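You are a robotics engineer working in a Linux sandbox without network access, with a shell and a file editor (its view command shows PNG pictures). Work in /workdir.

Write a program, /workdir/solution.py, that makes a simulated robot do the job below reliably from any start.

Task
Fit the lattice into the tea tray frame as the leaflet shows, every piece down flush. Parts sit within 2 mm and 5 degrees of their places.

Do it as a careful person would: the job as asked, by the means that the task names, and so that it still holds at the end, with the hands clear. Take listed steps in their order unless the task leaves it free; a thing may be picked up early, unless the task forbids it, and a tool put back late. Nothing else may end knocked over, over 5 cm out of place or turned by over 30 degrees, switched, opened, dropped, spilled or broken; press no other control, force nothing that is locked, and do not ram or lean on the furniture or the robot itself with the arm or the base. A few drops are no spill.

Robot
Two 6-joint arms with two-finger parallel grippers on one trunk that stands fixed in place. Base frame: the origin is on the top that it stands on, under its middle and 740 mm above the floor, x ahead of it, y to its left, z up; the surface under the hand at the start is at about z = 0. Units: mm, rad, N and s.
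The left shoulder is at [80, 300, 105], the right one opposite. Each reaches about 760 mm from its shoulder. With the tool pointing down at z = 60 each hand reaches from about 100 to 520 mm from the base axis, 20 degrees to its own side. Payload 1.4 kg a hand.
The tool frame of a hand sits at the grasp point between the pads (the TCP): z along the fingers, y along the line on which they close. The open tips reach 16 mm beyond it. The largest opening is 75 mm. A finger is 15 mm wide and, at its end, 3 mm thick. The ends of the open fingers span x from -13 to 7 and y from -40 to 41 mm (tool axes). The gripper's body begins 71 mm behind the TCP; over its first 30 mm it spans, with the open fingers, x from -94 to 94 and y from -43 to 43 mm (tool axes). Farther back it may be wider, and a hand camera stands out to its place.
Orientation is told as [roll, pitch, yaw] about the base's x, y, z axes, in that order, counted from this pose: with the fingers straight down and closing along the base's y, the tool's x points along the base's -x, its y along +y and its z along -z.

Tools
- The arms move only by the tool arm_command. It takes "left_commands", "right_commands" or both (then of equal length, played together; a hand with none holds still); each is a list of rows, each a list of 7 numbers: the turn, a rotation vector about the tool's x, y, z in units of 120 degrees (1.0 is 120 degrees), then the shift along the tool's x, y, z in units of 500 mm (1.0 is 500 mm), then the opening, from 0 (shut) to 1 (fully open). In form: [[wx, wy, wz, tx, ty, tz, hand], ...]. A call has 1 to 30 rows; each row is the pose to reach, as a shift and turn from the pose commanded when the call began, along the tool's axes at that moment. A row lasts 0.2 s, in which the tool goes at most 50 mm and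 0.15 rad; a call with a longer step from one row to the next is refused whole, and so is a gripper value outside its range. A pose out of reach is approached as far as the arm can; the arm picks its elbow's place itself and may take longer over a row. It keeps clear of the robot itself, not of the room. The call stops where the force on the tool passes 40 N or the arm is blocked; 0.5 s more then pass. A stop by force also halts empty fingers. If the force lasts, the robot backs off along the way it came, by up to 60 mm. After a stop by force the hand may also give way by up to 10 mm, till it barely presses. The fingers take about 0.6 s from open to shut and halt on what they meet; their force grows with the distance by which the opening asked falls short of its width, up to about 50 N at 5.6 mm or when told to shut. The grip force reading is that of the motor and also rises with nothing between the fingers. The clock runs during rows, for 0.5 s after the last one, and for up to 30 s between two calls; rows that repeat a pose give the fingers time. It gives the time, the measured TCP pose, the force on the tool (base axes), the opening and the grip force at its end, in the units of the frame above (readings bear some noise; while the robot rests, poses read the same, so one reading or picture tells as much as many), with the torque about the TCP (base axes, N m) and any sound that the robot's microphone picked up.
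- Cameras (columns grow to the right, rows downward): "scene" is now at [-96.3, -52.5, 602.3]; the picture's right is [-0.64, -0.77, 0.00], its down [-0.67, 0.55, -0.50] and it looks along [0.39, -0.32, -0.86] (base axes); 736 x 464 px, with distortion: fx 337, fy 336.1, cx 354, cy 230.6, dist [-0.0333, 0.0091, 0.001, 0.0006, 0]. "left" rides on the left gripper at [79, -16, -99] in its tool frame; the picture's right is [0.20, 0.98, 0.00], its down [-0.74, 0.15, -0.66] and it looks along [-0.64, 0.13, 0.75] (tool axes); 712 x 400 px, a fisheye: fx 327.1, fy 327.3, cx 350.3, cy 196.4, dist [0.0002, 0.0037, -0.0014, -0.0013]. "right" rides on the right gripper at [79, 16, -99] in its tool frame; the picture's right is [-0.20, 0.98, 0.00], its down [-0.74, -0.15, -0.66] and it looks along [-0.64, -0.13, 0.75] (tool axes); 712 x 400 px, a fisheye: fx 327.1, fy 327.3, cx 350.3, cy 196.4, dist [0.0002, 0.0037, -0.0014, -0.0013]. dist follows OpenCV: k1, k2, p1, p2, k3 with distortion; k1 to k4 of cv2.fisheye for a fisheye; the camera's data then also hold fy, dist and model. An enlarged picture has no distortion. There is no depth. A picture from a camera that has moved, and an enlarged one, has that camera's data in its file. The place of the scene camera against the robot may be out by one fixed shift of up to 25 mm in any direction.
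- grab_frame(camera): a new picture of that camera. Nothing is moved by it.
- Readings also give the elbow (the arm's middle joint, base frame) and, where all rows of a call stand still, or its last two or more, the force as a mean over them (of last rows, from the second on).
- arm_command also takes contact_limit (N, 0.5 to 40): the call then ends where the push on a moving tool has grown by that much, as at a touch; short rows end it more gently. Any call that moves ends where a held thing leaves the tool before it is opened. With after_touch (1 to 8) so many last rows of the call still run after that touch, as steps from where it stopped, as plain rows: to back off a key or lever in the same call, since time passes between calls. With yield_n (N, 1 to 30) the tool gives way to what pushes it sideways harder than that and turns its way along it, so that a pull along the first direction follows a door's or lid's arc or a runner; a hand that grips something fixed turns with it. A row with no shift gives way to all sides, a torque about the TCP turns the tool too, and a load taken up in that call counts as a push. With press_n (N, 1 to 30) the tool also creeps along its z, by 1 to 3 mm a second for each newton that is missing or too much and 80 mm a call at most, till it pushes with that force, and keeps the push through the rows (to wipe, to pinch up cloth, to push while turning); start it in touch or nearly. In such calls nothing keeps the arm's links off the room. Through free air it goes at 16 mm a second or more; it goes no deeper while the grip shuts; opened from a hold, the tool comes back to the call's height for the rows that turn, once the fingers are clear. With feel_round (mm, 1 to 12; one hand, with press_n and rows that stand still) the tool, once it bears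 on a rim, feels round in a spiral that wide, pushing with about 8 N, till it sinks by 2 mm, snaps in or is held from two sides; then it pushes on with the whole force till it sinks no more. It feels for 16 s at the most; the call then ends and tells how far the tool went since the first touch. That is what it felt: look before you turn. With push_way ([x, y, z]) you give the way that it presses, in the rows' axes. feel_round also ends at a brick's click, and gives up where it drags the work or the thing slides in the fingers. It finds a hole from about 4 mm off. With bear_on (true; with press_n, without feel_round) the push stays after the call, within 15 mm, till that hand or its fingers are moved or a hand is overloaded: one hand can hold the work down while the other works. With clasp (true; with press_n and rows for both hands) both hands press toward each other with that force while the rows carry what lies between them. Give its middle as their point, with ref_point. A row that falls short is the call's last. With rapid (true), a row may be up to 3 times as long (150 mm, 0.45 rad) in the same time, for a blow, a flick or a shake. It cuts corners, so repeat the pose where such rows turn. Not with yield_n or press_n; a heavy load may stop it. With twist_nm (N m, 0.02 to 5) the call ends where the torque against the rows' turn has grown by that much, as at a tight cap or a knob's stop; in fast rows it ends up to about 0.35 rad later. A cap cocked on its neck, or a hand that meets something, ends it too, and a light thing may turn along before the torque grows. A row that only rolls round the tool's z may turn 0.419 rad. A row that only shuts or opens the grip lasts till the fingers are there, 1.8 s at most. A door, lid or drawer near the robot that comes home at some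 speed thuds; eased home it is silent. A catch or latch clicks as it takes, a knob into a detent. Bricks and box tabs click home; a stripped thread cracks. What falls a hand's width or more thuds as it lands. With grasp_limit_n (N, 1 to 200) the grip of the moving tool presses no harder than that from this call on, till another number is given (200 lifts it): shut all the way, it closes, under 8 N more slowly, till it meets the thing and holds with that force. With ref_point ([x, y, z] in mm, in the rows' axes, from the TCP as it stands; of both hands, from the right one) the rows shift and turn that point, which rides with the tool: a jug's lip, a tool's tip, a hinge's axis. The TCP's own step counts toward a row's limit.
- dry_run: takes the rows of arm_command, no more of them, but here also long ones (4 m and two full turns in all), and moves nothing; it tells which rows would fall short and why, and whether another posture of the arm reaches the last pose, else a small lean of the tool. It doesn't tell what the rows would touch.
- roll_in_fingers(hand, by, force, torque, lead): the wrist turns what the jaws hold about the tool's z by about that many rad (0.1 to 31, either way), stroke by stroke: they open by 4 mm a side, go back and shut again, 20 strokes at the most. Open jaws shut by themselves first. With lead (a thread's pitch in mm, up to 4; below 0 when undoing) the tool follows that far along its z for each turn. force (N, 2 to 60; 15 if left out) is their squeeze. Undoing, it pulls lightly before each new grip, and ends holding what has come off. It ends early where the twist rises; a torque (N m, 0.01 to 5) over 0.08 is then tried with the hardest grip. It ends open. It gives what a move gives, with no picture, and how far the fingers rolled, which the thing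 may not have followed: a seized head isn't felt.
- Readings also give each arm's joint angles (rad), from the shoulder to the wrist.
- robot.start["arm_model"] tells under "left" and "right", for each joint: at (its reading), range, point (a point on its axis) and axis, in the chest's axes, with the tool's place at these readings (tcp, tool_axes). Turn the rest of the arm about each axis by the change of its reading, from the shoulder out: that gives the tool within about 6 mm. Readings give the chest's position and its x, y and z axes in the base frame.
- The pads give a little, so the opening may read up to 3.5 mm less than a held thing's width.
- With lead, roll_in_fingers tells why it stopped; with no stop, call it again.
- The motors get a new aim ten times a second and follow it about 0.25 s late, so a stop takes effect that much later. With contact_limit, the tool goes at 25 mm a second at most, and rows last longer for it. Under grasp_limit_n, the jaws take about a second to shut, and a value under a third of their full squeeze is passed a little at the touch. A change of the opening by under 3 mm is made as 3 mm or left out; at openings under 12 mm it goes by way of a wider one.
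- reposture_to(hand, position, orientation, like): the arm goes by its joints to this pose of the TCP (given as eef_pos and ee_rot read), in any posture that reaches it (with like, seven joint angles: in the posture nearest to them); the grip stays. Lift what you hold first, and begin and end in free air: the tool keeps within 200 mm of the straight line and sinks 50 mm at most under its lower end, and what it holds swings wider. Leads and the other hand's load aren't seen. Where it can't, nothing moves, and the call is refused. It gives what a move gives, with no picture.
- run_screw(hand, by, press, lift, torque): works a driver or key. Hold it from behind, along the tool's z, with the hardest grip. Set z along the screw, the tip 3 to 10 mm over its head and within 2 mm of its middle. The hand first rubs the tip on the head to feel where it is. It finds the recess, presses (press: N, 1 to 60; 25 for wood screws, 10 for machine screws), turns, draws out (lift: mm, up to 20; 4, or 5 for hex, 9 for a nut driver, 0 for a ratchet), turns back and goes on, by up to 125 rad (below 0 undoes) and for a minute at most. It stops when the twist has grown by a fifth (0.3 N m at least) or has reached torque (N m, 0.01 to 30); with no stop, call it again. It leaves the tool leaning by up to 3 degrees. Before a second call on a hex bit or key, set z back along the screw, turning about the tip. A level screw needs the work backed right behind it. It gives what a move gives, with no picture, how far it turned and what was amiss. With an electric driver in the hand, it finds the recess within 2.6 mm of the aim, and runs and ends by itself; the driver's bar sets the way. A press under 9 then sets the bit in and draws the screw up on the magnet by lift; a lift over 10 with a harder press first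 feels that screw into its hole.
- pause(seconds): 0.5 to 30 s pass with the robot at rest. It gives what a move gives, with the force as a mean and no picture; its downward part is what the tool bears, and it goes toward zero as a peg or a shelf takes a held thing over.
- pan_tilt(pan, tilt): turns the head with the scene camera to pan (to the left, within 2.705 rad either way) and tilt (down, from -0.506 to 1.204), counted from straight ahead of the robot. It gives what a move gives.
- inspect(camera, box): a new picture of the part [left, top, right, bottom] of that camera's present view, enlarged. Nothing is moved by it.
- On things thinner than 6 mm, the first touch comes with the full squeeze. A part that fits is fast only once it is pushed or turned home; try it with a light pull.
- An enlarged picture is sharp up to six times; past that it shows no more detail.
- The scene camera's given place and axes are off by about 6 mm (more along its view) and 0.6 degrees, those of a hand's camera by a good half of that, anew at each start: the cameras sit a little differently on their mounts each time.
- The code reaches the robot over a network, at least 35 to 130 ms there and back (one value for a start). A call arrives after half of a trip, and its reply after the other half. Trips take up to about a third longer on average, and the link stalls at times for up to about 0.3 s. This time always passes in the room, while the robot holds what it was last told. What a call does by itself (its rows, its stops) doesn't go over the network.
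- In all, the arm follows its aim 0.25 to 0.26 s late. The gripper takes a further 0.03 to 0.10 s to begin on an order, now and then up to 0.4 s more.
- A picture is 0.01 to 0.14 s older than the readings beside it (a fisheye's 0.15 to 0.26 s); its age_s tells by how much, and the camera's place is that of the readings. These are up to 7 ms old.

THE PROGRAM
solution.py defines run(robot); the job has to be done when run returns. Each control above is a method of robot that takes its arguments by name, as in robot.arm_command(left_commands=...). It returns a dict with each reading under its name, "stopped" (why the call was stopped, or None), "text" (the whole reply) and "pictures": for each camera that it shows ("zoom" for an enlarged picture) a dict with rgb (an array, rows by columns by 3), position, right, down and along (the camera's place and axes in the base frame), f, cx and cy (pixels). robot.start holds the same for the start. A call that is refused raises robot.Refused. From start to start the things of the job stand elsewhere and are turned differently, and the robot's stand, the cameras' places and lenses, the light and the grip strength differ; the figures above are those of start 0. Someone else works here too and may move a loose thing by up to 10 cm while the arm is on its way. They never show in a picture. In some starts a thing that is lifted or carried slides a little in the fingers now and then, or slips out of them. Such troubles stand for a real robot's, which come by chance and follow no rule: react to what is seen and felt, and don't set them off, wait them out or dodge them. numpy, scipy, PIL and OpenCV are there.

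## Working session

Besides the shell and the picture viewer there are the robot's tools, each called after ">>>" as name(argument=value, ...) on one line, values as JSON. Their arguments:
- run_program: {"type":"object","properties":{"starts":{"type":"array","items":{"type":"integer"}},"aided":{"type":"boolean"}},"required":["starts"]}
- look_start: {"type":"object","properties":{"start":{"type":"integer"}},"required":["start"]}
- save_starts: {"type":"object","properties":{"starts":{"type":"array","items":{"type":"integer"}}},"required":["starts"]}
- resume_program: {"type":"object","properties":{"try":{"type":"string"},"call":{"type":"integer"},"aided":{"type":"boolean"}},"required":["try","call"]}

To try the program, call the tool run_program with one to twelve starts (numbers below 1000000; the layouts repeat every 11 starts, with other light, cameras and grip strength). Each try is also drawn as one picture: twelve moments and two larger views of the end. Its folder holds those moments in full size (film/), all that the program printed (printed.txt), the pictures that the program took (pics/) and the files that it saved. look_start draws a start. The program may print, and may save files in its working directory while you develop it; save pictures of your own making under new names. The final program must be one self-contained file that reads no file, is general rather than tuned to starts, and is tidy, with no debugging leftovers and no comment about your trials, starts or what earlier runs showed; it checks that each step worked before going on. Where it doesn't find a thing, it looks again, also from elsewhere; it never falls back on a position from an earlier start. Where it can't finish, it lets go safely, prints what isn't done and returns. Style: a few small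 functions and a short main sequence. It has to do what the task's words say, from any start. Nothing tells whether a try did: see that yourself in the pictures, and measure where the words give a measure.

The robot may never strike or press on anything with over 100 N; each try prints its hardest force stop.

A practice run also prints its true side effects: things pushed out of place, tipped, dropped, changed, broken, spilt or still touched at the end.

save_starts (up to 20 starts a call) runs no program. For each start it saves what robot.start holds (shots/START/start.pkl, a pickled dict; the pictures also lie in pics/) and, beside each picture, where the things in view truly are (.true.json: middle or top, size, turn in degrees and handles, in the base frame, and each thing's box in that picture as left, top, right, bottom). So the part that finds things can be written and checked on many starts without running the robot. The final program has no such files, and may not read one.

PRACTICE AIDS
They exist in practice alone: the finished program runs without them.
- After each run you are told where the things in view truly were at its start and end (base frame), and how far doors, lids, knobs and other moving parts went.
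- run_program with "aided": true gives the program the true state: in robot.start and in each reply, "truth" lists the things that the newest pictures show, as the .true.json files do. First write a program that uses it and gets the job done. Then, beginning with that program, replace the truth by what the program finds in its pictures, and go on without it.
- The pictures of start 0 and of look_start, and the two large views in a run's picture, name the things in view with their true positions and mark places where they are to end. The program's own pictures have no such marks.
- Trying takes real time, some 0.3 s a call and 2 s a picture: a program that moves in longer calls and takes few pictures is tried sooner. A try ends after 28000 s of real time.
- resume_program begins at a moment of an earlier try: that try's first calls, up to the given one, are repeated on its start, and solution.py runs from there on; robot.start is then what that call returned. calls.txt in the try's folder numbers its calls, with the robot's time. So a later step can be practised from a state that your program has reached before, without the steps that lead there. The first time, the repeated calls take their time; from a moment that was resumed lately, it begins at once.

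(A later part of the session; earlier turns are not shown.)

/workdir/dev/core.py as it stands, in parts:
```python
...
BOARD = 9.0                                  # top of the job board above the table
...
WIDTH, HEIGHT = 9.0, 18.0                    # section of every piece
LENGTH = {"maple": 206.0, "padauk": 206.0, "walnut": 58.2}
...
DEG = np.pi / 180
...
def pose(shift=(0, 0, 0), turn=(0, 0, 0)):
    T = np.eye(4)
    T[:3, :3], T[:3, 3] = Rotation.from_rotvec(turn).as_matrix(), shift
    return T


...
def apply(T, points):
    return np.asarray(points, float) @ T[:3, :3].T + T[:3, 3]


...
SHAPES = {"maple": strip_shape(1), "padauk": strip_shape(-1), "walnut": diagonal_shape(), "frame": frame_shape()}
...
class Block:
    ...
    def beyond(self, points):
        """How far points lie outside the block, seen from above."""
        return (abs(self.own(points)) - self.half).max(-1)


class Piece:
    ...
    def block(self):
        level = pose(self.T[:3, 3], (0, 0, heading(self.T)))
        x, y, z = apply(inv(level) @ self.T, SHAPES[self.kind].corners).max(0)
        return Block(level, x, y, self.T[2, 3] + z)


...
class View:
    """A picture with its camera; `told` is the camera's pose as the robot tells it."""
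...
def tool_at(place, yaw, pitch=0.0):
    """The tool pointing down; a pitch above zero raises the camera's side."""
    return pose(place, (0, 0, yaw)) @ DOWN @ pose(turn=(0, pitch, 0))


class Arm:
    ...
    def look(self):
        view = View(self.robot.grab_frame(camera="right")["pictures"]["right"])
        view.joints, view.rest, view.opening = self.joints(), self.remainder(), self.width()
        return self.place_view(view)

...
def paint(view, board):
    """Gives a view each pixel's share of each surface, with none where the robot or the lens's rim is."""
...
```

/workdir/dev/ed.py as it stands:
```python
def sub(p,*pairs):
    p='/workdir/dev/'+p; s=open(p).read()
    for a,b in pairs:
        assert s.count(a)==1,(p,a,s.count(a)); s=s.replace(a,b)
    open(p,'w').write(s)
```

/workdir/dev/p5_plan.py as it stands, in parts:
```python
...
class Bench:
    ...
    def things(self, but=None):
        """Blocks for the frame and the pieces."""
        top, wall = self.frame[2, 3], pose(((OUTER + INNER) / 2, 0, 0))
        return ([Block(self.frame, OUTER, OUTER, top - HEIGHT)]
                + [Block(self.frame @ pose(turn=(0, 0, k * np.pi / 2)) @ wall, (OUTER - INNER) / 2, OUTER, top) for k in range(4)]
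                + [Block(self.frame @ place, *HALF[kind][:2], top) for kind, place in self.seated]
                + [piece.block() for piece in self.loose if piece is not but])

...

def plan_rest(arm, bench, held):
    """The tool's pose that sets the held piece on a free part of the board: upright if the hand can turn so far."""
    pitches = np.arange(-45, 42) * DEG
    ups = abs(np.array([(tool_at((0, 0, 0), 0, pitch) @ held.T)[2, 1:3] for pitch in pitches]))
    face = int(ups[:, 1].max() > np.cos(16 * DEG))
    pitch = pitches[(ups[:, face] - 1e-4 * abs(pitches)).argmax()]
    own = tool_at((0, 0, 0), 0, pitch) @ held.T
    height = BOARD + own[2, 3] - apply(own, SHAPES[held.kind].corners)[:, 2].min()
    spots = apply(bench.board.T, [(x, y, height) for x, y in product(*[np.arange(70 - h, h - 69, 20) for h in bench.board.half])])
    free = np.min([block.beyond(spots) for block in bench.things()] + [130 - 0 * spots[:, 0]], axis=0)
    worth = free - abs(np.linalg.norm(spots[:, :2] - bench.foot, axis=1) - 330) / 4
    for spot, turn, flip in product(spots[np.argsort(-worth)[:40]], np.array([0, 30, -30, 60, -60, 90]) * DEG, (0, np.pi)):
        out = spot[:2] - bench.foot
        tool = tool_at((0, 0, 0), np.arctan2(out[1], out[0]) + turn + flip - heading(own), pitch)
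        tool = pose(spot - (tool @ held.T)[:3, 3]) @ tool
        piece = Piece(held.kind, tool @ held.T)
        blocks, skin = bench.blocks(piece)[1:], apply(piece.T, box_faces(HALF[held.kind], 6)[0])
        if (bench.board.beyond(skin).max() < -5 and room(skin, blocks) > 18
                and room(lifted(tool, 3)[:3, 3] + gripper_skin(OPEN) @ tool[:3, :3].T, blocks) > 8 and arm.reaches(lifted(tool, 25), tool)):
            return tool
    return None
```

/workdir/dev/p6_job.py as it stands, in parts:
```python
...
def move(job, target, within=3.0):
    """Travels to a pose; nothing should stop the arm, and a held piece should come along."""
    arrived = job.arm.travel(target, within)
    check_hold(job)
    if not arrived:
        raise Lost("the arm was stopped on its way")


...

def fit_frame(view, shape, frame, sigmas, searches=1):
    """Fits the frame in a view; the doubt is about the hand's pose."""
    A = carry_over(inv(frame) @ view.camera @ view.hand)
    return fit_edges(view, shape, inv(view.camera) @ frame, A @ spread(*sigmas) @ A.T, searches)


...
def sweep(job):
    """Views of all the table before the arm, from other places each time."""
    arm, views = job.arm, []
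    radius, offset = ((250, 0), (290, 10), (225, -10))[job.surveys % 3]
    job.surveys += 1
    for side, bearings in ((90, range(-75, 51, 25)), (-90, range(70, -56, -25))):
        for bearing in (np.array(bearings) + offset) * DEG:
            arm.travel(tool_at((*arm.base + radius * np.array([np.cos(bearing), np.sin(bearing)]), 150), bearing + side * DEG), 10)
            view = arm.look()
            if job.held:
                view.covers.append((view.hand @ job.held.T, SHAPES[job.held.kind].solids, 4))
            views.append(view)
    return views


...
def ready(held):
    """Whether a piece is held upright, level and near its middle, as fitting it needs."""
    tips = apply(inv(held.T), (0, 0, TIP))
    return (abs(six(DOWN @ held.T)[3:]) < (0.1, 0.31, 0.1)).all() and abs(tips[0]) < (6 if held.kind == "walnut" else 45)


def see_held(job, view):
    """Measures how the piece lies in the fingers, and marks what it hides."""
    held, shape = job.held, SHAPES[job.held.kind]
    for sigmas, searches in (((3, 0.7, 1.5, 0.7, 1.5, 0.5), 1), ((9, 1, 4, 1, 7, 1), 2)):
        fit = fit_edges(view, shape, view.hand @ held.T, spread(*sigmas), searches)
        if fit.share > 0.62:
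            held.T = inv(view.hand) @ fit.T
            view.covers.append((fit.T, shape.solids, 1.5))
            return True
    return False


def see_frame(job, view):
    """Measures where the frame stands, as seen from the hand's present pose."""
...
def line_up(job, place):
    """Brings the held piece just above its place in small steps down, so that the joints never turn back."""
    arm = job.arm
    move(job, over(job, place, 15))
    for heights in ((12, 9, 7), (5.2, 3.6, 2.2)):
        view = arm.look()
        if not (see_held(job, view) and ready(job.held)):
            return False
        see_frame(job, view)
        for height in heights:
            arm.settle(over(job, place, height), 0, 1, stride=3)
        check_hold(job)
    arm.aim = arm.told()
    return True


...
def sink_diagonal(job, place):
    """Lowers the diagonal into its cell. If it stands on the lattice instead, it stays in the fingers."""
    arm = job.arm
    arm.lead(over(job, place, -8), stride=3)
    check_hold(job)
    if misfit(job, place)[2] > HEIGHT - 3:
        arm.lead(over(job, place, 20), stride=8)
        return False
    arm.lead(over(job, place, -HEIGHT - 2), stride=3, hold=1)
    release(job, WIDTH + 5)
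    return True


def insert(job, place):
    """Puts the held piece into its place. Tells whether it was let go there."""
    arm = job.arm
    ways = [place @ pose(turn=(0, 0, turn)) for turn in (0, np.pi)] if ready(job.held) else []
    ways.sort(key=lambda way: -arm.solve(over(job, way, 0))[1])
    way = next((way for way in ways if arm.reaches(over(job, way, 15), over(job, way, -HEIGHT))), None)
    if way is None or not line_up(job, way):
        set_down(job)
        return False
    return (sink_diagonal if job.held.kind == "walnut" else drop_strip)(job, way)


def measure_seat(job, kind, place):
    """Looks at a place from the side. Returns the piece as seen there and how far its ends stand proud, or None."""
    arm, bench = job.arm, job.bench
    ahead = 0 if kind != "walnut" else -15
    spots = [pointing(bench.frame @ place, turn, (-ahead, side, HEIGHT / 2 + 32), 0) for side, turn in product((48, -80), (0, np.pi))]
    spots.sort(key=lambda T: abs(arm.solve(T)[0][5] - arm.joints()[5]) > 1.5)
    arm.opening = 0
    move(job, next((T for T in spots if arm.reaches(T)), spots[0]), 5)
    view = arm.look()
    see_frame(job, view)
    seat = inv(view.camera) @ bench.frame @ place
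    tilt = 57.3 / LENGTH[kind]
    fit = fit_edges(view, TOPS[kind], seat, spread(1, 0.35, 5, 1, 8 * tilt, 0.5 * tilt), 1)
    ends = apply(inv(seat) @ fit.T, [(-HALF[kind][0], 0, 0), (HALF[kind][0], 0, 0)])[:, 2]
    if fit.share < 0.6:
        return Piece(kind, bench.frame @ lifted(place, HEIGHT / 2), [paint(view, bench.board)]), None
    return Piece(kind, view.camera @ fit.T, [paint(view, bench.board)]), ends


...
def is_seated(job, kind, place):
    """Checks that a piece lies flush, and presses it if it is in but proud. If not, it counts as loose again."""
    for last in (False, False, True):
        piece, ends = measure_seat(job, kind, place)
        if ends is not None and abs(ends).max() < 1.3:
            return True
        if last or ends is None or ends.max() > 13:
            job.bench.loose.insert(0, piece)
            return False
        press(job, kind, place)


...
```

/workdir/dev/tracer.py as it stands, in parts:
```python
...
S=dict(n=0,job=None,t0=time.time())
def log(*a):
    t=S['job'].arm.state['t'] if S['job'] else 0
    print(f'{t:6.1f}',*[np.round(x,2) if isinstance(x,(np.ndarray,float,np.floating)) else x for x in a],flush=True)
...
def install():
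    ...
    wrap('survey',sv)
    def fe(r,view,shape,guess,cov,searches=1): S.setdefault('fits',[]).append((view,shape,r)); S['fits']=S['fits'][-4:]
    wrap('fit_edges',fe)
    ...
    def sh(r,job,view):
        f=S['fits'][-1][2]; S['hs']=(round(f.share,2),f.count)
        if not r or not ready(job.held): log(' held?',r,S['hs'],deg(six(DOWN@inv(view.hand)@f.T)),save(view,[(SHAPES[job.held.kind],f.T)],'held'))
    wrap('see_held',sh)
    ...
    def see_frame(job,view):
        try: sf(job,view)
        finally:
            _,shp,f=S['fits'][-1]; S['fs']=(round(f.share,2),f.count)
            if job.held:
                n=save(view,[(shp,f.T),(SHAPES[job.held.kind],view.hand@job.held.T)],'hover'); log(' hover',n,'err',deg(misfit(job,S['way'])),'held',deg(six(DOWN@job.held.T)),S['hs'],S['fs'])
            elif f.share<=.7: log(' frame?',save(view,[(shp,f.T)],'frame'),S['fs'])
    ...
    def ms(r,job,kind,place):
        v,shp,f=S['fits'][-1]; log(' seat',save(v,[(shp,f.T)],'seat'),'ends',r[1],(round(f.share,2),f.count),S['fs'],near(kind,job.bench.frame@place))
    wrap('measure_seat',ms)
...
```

```bash
cd /workdir && cat dev/dbg.py dev/mont.py; sed -n '/DONE padauk 6/,$p' runs/018_start3/out.txt | cut -c1-200 | head -70; ls runs/018_start3/pics | head -5; ls runs/018_start3/pics | wc -l; python - <<'E'
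import cv2,numpy as np
ims=[cv2.imread(f'runs/018_start3/{n}.jpg') for n in ('d025_hover','d030_hover','d031_held','d033_held','d041_held','d043_held')]
c=[cv2.resize(i[200:560,330:790],None,fx=1.3,fy=1.3) for i in ims]
cv2.imwrite('pics/m.png',np.vstack([np.hstack(c[:3]),np.hstack(c[3:])]))
E
```

```text
import numpy as np, cv2, pickle, glob, json
from core import *
from mont import mont
np.set_printoptions(precision=2,suppress=True,linewidth=170)
def draw(im,view,shape,T,col=(0,255,0),s=1):
    P=apply(T,shape.points); ok=view.shows(P); ok[ok]=~hidden(shape.points[ok],inv(T)[:3,3],shape.solids,-0.12)
    for q in view.pixels(P[ok]): cv2.circle(im,tuple(np.round(((q+.5)*s-.5)*16).astype(int)),8,col,-1,cv2.LINE_AA,4)
    return im
def bgr(view,s=1): return cv2.resize(np.ascontiguousarray(view.rgb[...,::-1]).astype(np.uint8),None,fx=s,fy=s,interpolation=cv2.INTER_CUBIC)
def tcp(r,side='right'):
    T=np.eye(4); T[:3,:3]=Rotation.from_euler('xyz',r[side+'_ee_rot']).as_matrix(); T[:3,3]=r[side+'_eef_pos']; return T@DOWN
def deg(x): return np.r_[x[:3],np.degrees(x[3:6])]
import sys,cv2,numpy as np
def mont(files,cols,out,scale=1):
    a=[cv2.imread(f) if isinstance(f,str) else f for f in files]
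    h=max(x.shape[0] for x in a); w=max(x.shape[1] for x in a)
    a=[cv2.copyMakeBorder(x,0,h-x.shape[0],0,w-x.shape[1],0) for x in a]
    while len(a)%cols: a.append(a[0]*0)
    m=np.vstack([np.hstack(a[i:i+cols]) for i in range(0,len(a),cols)])
    if scale!=1: m=cv2.resize(m,None,fx=scale,fy=scale,interpolation=cv2.INTER_AREA)
    cv2.imwrite(out,m)
if __name__=='__main__':
    mont(sys.argv[3:],int(sys.argv[1]),'/workdir/pics/m.png',float(sys.argv[2]))
 306.4 DONE padauk 6 real 235
 306.4  plan sides tool (296,-460,33 yaw-0 p0 r0) open 27.0 cost 2.2 dry 1
 310.1  see 24 walnut (296,-460,18 yaw180 p-0 r0) -> (295,-462,18 yaw-180 p0 r0) 0.8 -> (295,-461,18 yaw180 p0 r0) TRUE [ 295 -460   18] yaw0 tilt0
 310.1  plan sides tool (295,-461,33 yaw-0 p-0 r-0) open 27.0 cost 2.2 dry 0
 319.6  held w 8.0 [  0.14   0.   -13.66   0.    -0.08   0.  ]
 326.1  hover 25 err [ 0.3  -0.06 33.77 -0.24  0.03  0.03] held [ -0.36   0.16 -13.38  -0.15   0.18   0.04] (np.float64(0.76), 133) (np.float64(1.0), 824)
 329.6  hover 26 err [-1.42  0.52 24.09 -0.02  0.2  -0.21] held [ -0.21   0.16 -13.49  -0.28   0.02   0.02] (np.float64(0.66), 133) (np.float64(1.0), 819)
 332.8  lined [-0.22 -0.49 19.59 -0.24 -0.1   0.19]
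 341.5  seat 27 ends [-0.02  0.28] (np.float64(0.84), 80) (np.float64(1.0), 881) TRUE [ 397 -275   23] yaw-45 tilt0
 341.5 DONE walnut 7 real 264
 341.5  plan sides tool (205,-505,33 yaw-180 p-0 r0) open 27.0 cost 2.2 dry 1
 349.4  see 28 walnut (205,-505,18 yaw-180 p-0 r0) -> (203,-506,18 yaw179 p-0 r0) 0.88 -> (205,-505,18 yaw-180 p-0 r0) TRUE [ 205 -505   18] yaw0 tilt0
 349.4  plan sides tool (205,-505,33 yaw-180 p-0 r0) open 27.0 cost 2.2 dry 1
 357.9  held w 8.0 [  0.35   0.   -14.67   0.    -0.1    0.  ]
 373.7  hover 29 err [ 0.09 -0.01 32.39  0.02 -0.11  0.46] held [  0.09   0.16 -14.24  -0.05  -0.26   0.1 ] (np.float64(0.8), 132) (np.float64(1.0), 710)
 377.2  hover 30 err [ -4.25   0.7   23.56   0.15 -13.63   0.15] held [ -3.46  -0.12 -16.8   -0.09 -14.05   0.37] (np.float64(0.69), 147) (np.float64(0.99), 698)
 380.9  lined [ 0.19 -0.89 22.46 -0.11 -0.27  0.12]
 383.9  ON LATTICE
 386.4  held? True (np.float64(0.64), 140) [ -6.27  -0.29 -19.47  -0.5  -14.81   0.78] 31
 386.4  rest (325,-526,35 yaw18 p-15 r0) piece (314,-530,18 yaw19 p-0 r-0)
 396.1  plan sides tool (315,-530,36 yaw19 p-0 r0) open 27.2 cost 2.2 dry 0
 400.0  see 32 walnut (315,-530,21 yaw19 p-0 r-1) -> (321,-528,18 yaw17 p0 r0) 0.89 -> (321,-528,18 yaw17 p0 r0) TRUE [ 320 -528   18] yaw-162 tilt0
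 400.0  plan sides tool (321,-529,33 yaw17 p0 r0) open 27.0 cost 2.2 dry 0
 408.9  held w 8.0 [  0.23   0.   -12.99   0.     0.08   0.  ]
 414.1  held? False (np.float64(0.51), 183) [-16.74   0.4  -10.3   -0.    -7.32   0.36] 33
 414.1  rest (314,-529,31 yaw-41 p0 r0) piece (314,-530,18 yaw-41 p-0 r0)
 424.4  plan sides tool (314,-530,33 yaw-42 p-0 r0) open 27.0 cost 2.2 dry 0
 428.3  see 34 walnut (314,-530,18 yaw-42 p-0 r0) -> (315,-529,18 yaw-42 p-0 r0) 0.89 -> (315,-529,18 yaw-42 p-0 r0) TRUE [ 314 -527   18] yaw139 tilt0
 428.3  plan sides tool (315,-529,33 yaw-42 p-0 r0) open 27.0 cost 2.2 dry 0
 436.3  held w 8.0 [  0.84   0.   -13.64   0.    -0.14   0.  ]
 443.6  hover 35 err [-1.45  0.3  33.68  0.03 -0.15  0.04] held [ -0.25   0.18 -13.27  -0.11  -0.42   0.05] (np.float64(0.76), 132) (np.float64(1.0), 715)
 447.3  hover 36 err [ 0.72 -0.38 25.79 -0.2   0.03  0.11] held [ -0.56   0.27 -12.75  -0.18  -0.39   0.14] (np.float64(0.7), 133) (np.float64(1.0), 695)
 450.6  lined [ 0.23 -0.28 19.78  0.08  0.05 -0.01]
 458.5  seat 37 ends [-0.88 -1.77] (np.float64(0.84), 80) (np.float64(0.99), 651) TRUE [ 396 -325   23] yaw-135 tilt0
 458.5  PRESS
 469.0  seat 38 ends [-0.68 -1.63] (np.float64(0.81), 80) (np.float64(0.98), 652) TRUE [ 396 -325   23] yaw-135 tilt0
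 469.0  PRESS
 479.4  seat 39 ends [-0.54 -1.3 ] (np.float64(0.81), 80) (np.float64(0.99), 658) TRUE [ 396 -325   23] yaw-135 tilt0
 479.4 DONE walnut 8 real 376
 479.4  plan sides tool (295,-95,33 yaw-0 p-1 r0) open 27.0 cost 2.2 dry 0
 485.4  see 40 walnut (295,-95,18 yaw-0 p-1 r0) -> (297,-95,18 yaw-0 p-0 r-0) 0.89 -> (296,-95,18 yaw-0 p0 r0) TRUE [295 -95  18] yaw0 tilt0
 485.4  plan sides tool (296,-95,33 yaw-0 p0 r0) open 27.0 cost 2.2 dry 0
 493.0  held w 8.0 [  0.61   0.   -13.75   0.    -0.27   0.  ]
 499.1  held? False (np.float64(0.46), 158) [-14.18  -0.07 -14.04   0.09 -12.46   0.72] 41
 499.1  rest (235,10,32 yaw60 p0 r0) piece (236,11,18 yaw60 p0 r0)
 511.8  plan sides tool (236,12,33 yaw61 p0 r0) open 27.0 cost 2.2 dry 0
 515.5  see 42 walnut (236,12,18 yaw61 p0 r-0) -> (236,13,18 yaw61 p0 r0) 0.88 -> (236,13,18 yaw61 p0 r0) TRUE [235  11  18] yaw61 tilt0
 515.5  plan sides tool (236,13,33 yaw61 p0 r0) open 27.0 cost 2.2 dry 0
 524.5  held w 8.0 [  0.76   0.   -13.3    0.    -0.28   0.  ]
 532.9  held? False (np.float64(0.38), 176) [-14.03  -1.24 -10.91   0.16 -10.02  -0.07] 43
 532.9  rest (235,10,31 yaw60 p0 r0) piece (236,11,18 yaw60 p0 r0)
 544.3  plan sides tool (236,11,32 yaw60 p0 r0) open 27.1 cost 2.2 dry 0
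 548.1  see 44 walnut (236,11,17 yaw60 p0 r-0) -> (236,10,18 yaw60 p0 r0) 0.88 -> (236,10,18 yaw60 p0 r0) TRUE [234   9  18] yaw60 tilt0
 548.1  plan sides tool (236,10,33 yaw60 p0 r0) open 27.0 cost 2.2 dry 0
 557.0  held w 8.0 [ -1.08   0.   -14.14   0.    -0.     0.  ]
 565.3  held? False (np.float64(0.39), 189) [-17.03   0.17 -17.06  -0.53 -10.13  -0.83] 45
 565.3  rest (236,12,32 yaw60 p0 r0) piece (236,11,18 yaw60 p0 r0)
 577.0  plan sides tool (236,11,32 yaw61 p-0 r0) open 27.0 cost 2.2 dry 0
 580.8  see 46 walnut (236,11,17 yaw61 p-0 r-0) -> (236,11,18 yaw60 p0 r0) 0.88 -> (236,11,18 yaw60 p0 r0) TRUE [234  10  18] yaw61 tilt0
 580.8  plan sides tool (236,11,33 yaw60 p0 r0) open 27.0 cost 2.2 dry 0
 588.7  held w 8.0 [  0.91   0.   -14.5    0.    -0.27   0.  ]
 595.1  held? False (np.float64(0.41), 188) [-17.49   0.   -14.53   0.15  -8.07   0.15] 47
 595.1  rest (235,10,33 yaw60 p0 r0) piece (236,11,18 yaw60 p0 r0)
 607.7  plan sides tool (236,11,33 yaw60 p1 r0) open 27.0 cost 2.2 dry 0
 611.5  see 48 walnut (236,11,18 yaw60 p1 r-0) -> (237,11,18 yaw60 p0 r0) 0.88 -> (237,11,18 yaw60 p0 r0) TRUE [235  10  18] yaw60 tilt0
 611.5  plan sides tool (237,11,33 yaw60 p0 r0) open 27.0 cost 2.2 dry 0
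 620.4  held w 8.0 [  0.56   0.   -13.02   0.    -0.09   0.  ]
 628.6  held? False (np.float64(0.43), 161) [-15.56   0.21 -13.73  -0.3  -17.34  -0.02] 49
 628.6  rest (235,10,31 yaw60 p0 r0) piece (236,11,18 yaw60 p0 r0)
 641.0  plan sides tool (236,12,33 yaw60 p0 r0) open 27.0 cost 2.2 dry 0
000_left.json
000_left.png
000_right.json
000_right.png
000_scene.json
184
```

View /workdir/pics/m.png

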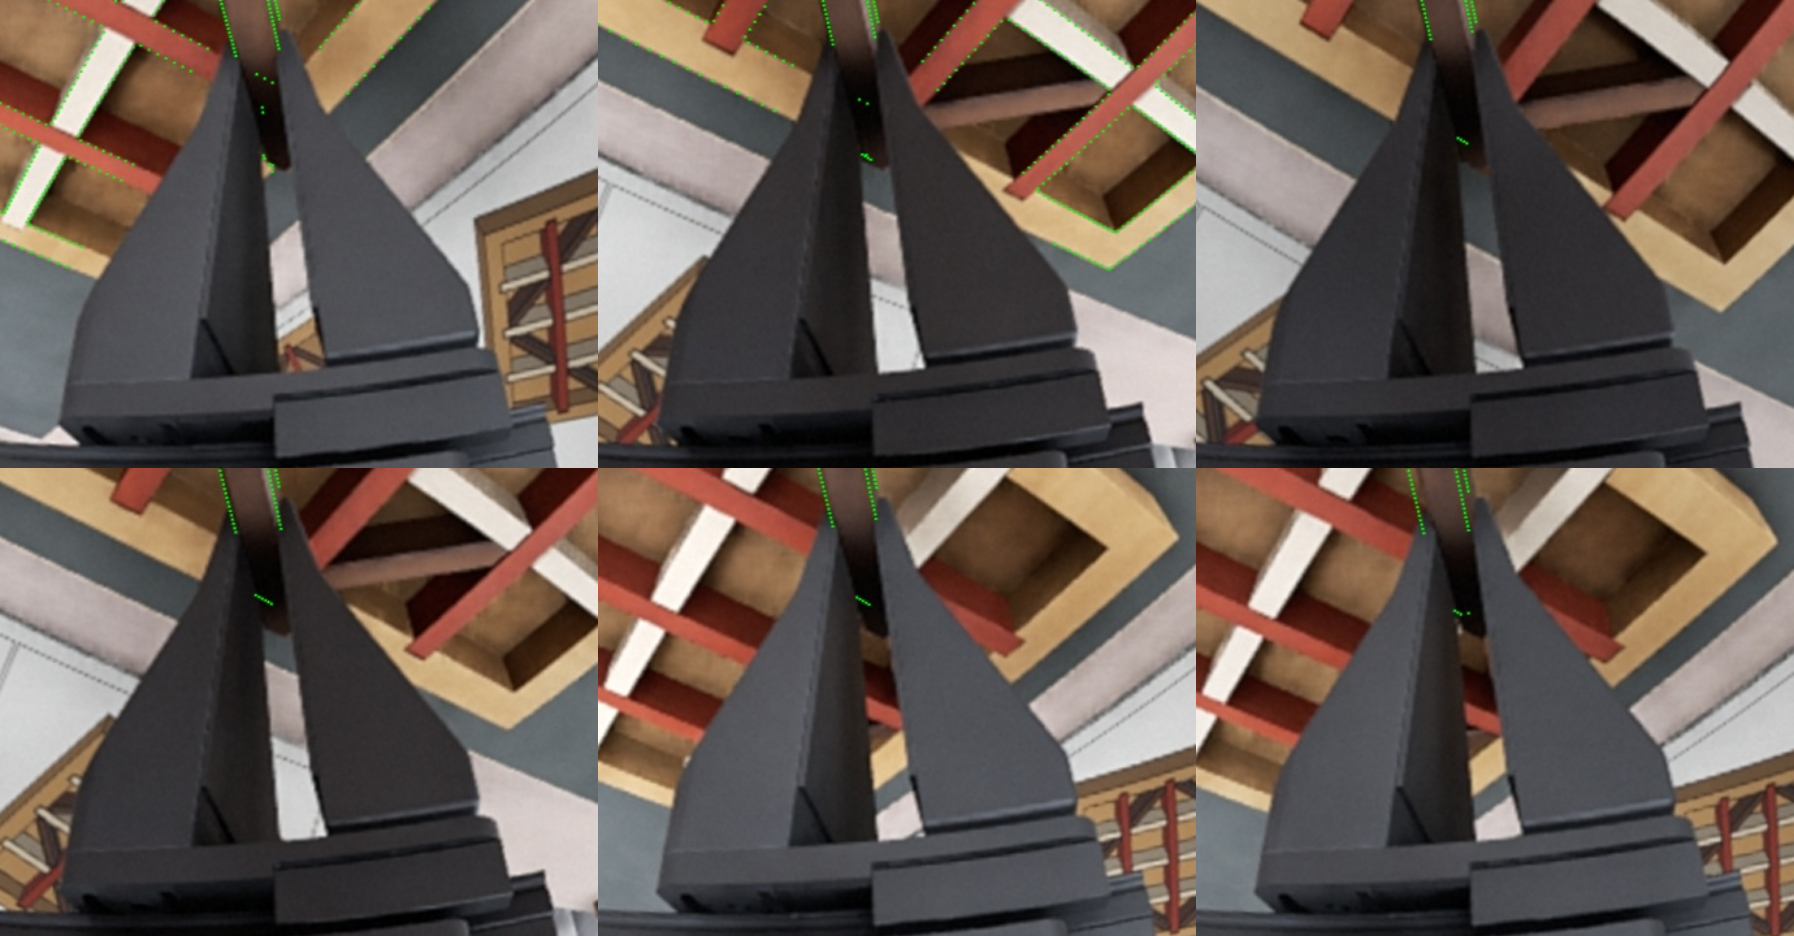

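```bash
cd /workdir && python - <<'E'
import cv2,numpy as np
ims=[cv2.imread(f'runs/018_start3/{n}.jpg') for n in ('d025_hover','d030_hover','d031_held','d033_held','d041_held','d043_held')]
c=[cv2.resize(i[60:350,420:620],None,fx=1.5,fy=1.5,interpolation=cv2.INTER_CUBIC) for i in ims]
cv2.imwrite('pics/m.png',np.hstack(c))
E
ls runs/018_start3/pics | tail -5; cat runs/018_start3/pics/$(ls runs/018_start3/pics | grep right.json | tail -1) | head -c 900
```

```text
664_right.png
673_right.json
673_right.png
683_right.json
683_right.png
{"position": [299.0, -159.4, 171.8], "right": [0.7976, 0.6026, -0.0274], "down": [0.474, -0.598, 0.6464], "along": [0.3731, -0.5286, -0.7625], "f": 327.1, "cx": 350.3, "cy": 196.4, "fy": 327.3, "dist": [0.0002, 0.0037, -0.0014, -0.0013], "model": "fisheye", "age_s": 0.224}
```

View /workdir/pics/m.png

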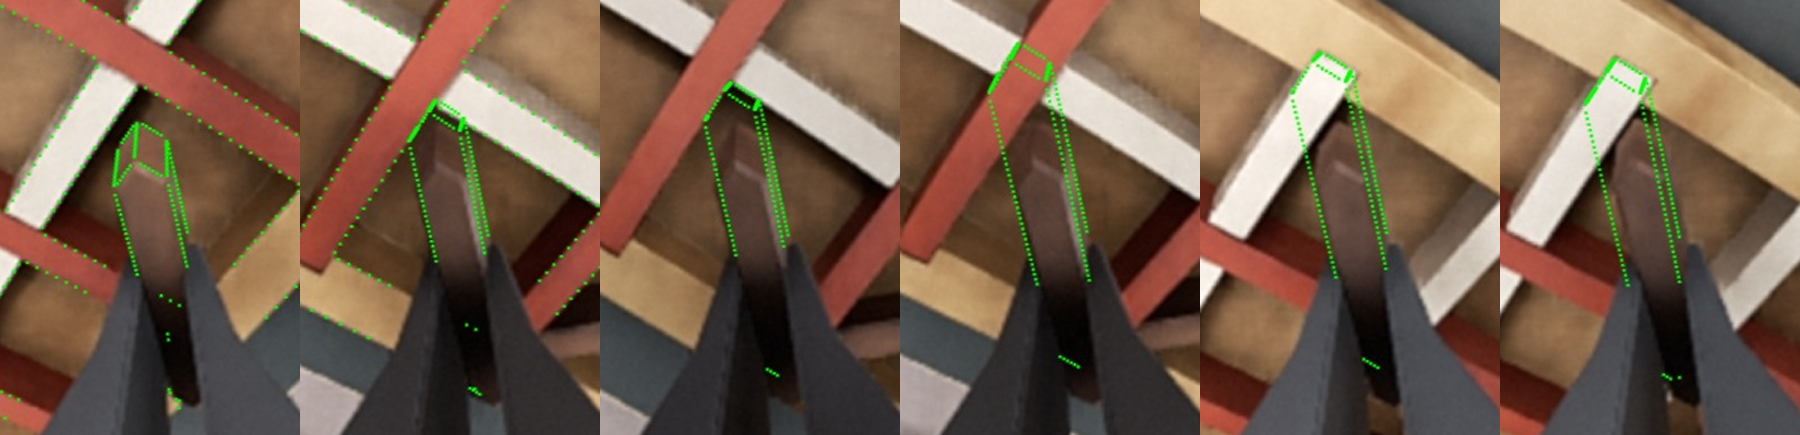

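```bash
cd /workdir/dev && grep -n "cal " ../runs/018_start3/out.txt | cut -c1-250; grep -n "grab_frame" ../runs/018_start3/calls.txt | sed -n '40,60p' | cut -c1-80; cat > t30.py <<'E'
from dbg import *
from PIL import Image
def load(run,n):
    p=json.load(open(f'../runs/{run}/pics/{n:03d}_right.json')); p['rgb']=np.array(Image.open(f'../runs/{run}/pics/{n:03d}_right.png').convert('RGB')); return View(p)
if __name__=='__main__':
    import re
    L=[l for l in open('../runs/018_start3/calls.txt') if 'grab_frame' in l]
    print(L[44:48])
E
python t30.py
```

```text
1:  46.9 cal [7, 13] [ 323.22 -294.17   32.  ] [ 0.33  0.52  0.37 -1.52 -0.45  3.54  0.41 -0.32  1.45 -0.41] [ 2.13 -1.54 -1.82]
202:202 306.5 s grab_frame
204:204 310.2 s grab_frame
214:214 326.2 s grab_frame
218:218 329.7 s grab_frame
228:228 341.6 s grab_frame
232:232 349.5 s grab_frame
244:244 373.8 s grab_frame
248:248 377.3 s grab_frame
256:256 386.5 s grab_frame
265:265 400.1 s grab_frame
275:275 414.2 s grab_frame
283:283 428.4 s grab_frame
292:292 443.7 s grab_frame
296:296 447.4 s grab_frame
305:305 458.6 s grab_frame
312:312 469.1 s grab_frame
319:319 479.5 s grab_frame
322:322 485.6 s grab_frame
330:330 499.2 s grab_frame
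340:340 515.7 s grab_frame
351:351 533.0 s grab_frame
['232 349.5 s grab_frame\n', '244 373.8 s grab_frame\n', '248 377.3 s grab_frame\n', '256 386.5 s grab_frame\n']
```

```bash
cd /workdir/dev && cat > t31.py <<'E'
from t30 import *
out=[]
for n in (214,248,256,275,330,351):
    v=load('018_start3',n); v.camera=v.told; paint(v,None)
    w=v.surfaces[...,5]
    a=bgr(v)[40:260,280:413]; b=np.dstack([w*255]*3).astype(np.uint8)[40:260,280:413]
    out.append(cv2.resize(np.vstack([a,b]),None,fx=2,fy=2,interpolation=cv2.INTER_CUBIC))
cv2.imwrite('../pics/m.png',np.hstack(out))
E
python t31.py
```

```text
Traceback (most recent call last):
  File "/workdir/dev/t31.py", line 4, in <module>
    v=load('018_start3',n); v.camera=v.told; paint(v,None)
  File "/workdir/dev/t30.py", line 4, in load
    p=json.load(open(f'../runs/{run}/pics/{n:03d}_right.json')); p['rgb']=np.array(Image.open(f'../runs/{run}/pics/{n:03d}_right.png').convert('RGB')); return View(p)
                ~~~~^^^^^^^^^^^^^^^^^^^^^^^^^^^^^^^^^^^^^^^^^^
FileNotFoundError: [Errno 2] No such file or directory: '../runs/018_start3/pics/214_right.json'
```

View /workdir/pics/m.png

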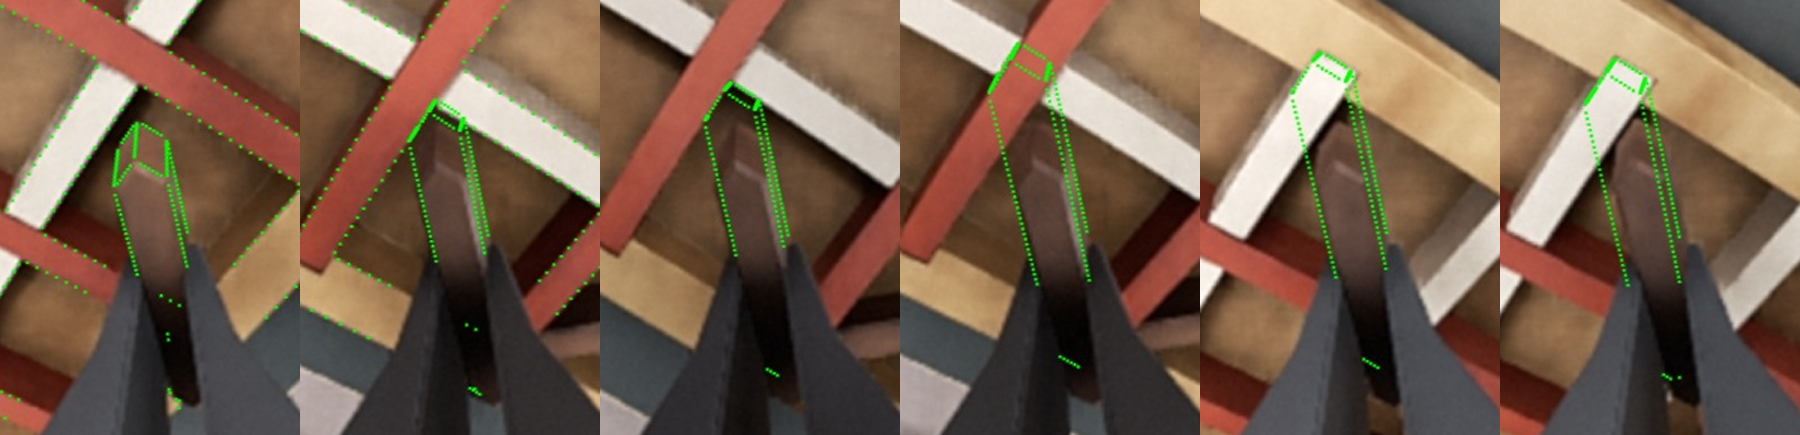

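```bash
cd /workdir/dev && ls ../runs/018_start3/pics | grep right.png | tr '\n' ' ' | sed 's/_right.png//g'
```

```text
000 005 007 009 012 014 016 020 022 025 027 030 032 035 037 040 042 046 059 063 078 082 096 100 114 117 128 133 146 150 160 164 177 179 189 193 205 208 218 223 235 237 248 252 263 267 280 285 293 303 313 322 332 336 345 353 360 363 372 382 394 404 415 425 433 444 455 466 476 485 494 504 516 520 530 541 551 563 573 584 594 604 614 624 632 643 654 664 673 683 
```

```bash
cd /workdir/dev && sed -i 's/(214,248,256,275,330,351)/(248,285,293,313,372,394)/' t31.py && python t31.py
```

```text
(no output)
```

View /workdir/pics/m.png

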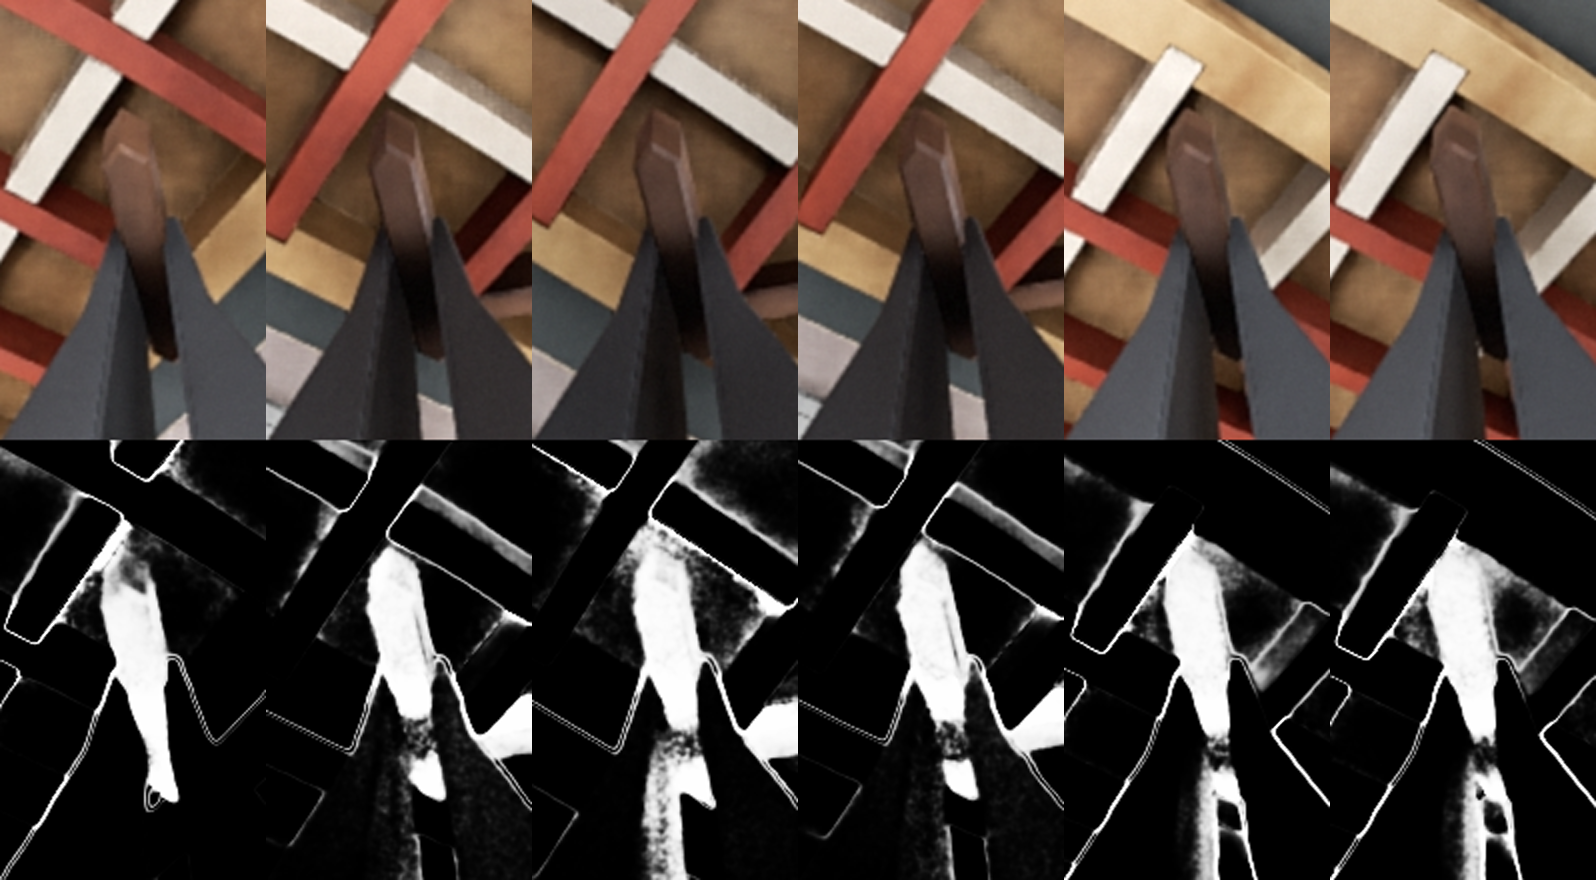

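```bash
cd /workdir && python - <<'E'
import cv2,numpy as np
ims=[cv2.imread(f'runs/018_start3/{n}.jpg') for n in ('d027_seat','d037_seat')]
cv2.imwrite('pics/m.png',np.hstack([i[0:420,150:900] for i in ims]))
E
```

```text
(no output)
```

View /workdir/pics/m.png

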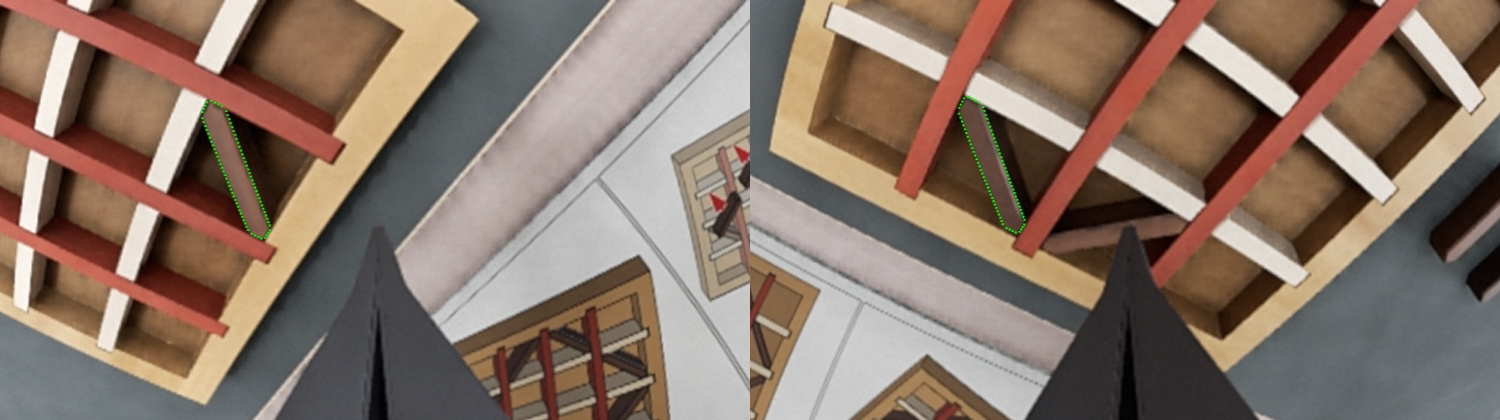

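```bash
cd /workdir/dev && cat ed.py build.sh && python - <<'E'
from ed import sub
sub('p5_plan.py',
('''def plan_rest(arm, bench, held):''','''def free_spots(bench, kind, height):
    """Points at this height over the board, first those with room for a piece, near the frame and in easy reach."""
    spots = apply(bench.board.T, [(x, y, height) for x, y in product(*[np.arange(70 - h, h - 69, 20) for h in bench.board.half])])
    free = np.min([block.beyond(spots) for block in bench.things()], axis=0).clip(None, LENGTH[kind] / 2 + 35)
    from_foot, from_frame = (np.linalg.norm(spots[:, :2] - at, axis=1) for at in (bench.foot, bench.frame[:2, 3]))
    return spots[np.argsort(abs(from_foot - 330) / 4 + from_frame / 20 - free)[:40]]


def plan_rest(arm, bench, held):'''),
('''    spots = apply(bench.board.T, [(x, y, height) for x, y in product(*[np.arange(70 - h, h - 69, 20) for h in bench.board.half])])
    free = np.min([block.beyond(spots) for block in bench.things()] + [130 - 0 * spots[:, 0]], axis=0)
    worth = free - abs(np.linalg.norm(spots[:, :2] - bench.foot, axis=1) - 330) / 4
    for spot, turn, flip in product(spots[np.argsort(-worth)[:40]], np.array([0, 30, -30, 60, -60, 90]) * DEG, (0, np.pi)):''',
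'''    for spot, turn, flip in product(free_spots(bench, held.kind, height), np.array([0, 30, -30, 60, -60, 90]) * DEG, (0, np.pi)):'''))
sub('p6_job.py',
('''            view = arm.look()
            if job.held:
                view.covers.append((view.hand @ job.held.T, SHAPES[job.held.kind].solids, 4))
            views.append(view)
''','''            views.append(cover_held(job, arm.look(), 4))
'''),
('''def fit_frame(view''','''def cover_held(job, view, margin):
    """Marks what the held piece hides in a view."""
    if job.held:
        view.covers.append((view.hand @ job.held.T, SHAPES[job.held.kind].solids, margin))
    return view


def fit_frame(view'''),
('''    """Measures how the piece lies in the fingers, and marks what it hides."""''','''    """Measures how the piece lies in the fingers. Tells whether it can be fitted so."""'''),
('''            view.covers.append((fit.T, shape.solids, 1.5))
            return True
    return False
''','''            return ready(held)
    return False


def see_diagonal(job):
    """Measures the held diagonal over the plain board, since it hardly shows against the lattice's shade."""
    spot = free_spots(job.bench, "walnut", BOARD + 55)[0]
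    move(job, tool_at(spot, np.arctan2(*(spot[:2] - job.arm.base)[::-1])), 10)
    return see_held(job, job.arm.look())
'''),
('''        if not (see_held(job, view) and ready(job.held)):
            return False
        see_frame(job, view)
''','''        if job.held.kind != "walnut" and not see_held(job, view):
            return False
        see_frame(job, cover_held(job, view, 1.5))
'''),
('''-HEIGHT - 2), stride=3''','''-HEIGHT - 5), stride=3'''),
('''    ways = [place @ pose(turn=(0, 0, turn)) for turn in (0, np.pi)] if ready(job.held) else []
''','''    usable = ready(job.held) and (job.held.kind != "walnut" or see_diagonal(job))
    ways = [place @ pose(turn=(0, 0, turn)) for turn in (0, np.pi)] if usable else []
'''),
('''product((48, -80), (0, np.pi))''','''product((70, -102), (0, np.pi))'''),
('''        if ends is not None and abs(ends).max() < 1.3:''','''        if ends is not None and -2.5 < ends.min() and ends.max() < 1.3:'''))
sub('tracer.py',
('''S['hs']=(round(f.share,2),f.count)
        if not r or not ready(job.held): log(''','''S['hs']=f'h{f.share:.2f}/{f.count}'
        if not r or job.held.kind=='walnut': log('''),
('''S['fs']=(round(f.share,2),f.count)''','''S['fs']=f'f{f.share:.2f}/{f.count}\''''),
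('''(round(f.share,2),f.count),S['fs'],near''','''f's{f.share:.2f}/{f.count}',S['fs'],near'''),
('''    def fe(r,view,shape,guess,cov,searches=1): S.setdefault''','''    def fe(r,view,shape,guess,cov,searches=1): S.setdefault'''))
E
sh build.sh; cat ../solution.py; python -c "import core"
```

```text
def sub(p,*pairs):
    p='/workdir/dev/'+p; s=open(p).read()
    for a,b in pairs:
        assert s.count(a)==1,(p,a,s.count(a)); s=s.replace(a,b)
    open(p,'w').write(s)
cd /workdir/dev; cat p[0-9]_*.py > core.py
import sys; sys.path.insert(0,'/workdir/dev')
from tracer import run
```

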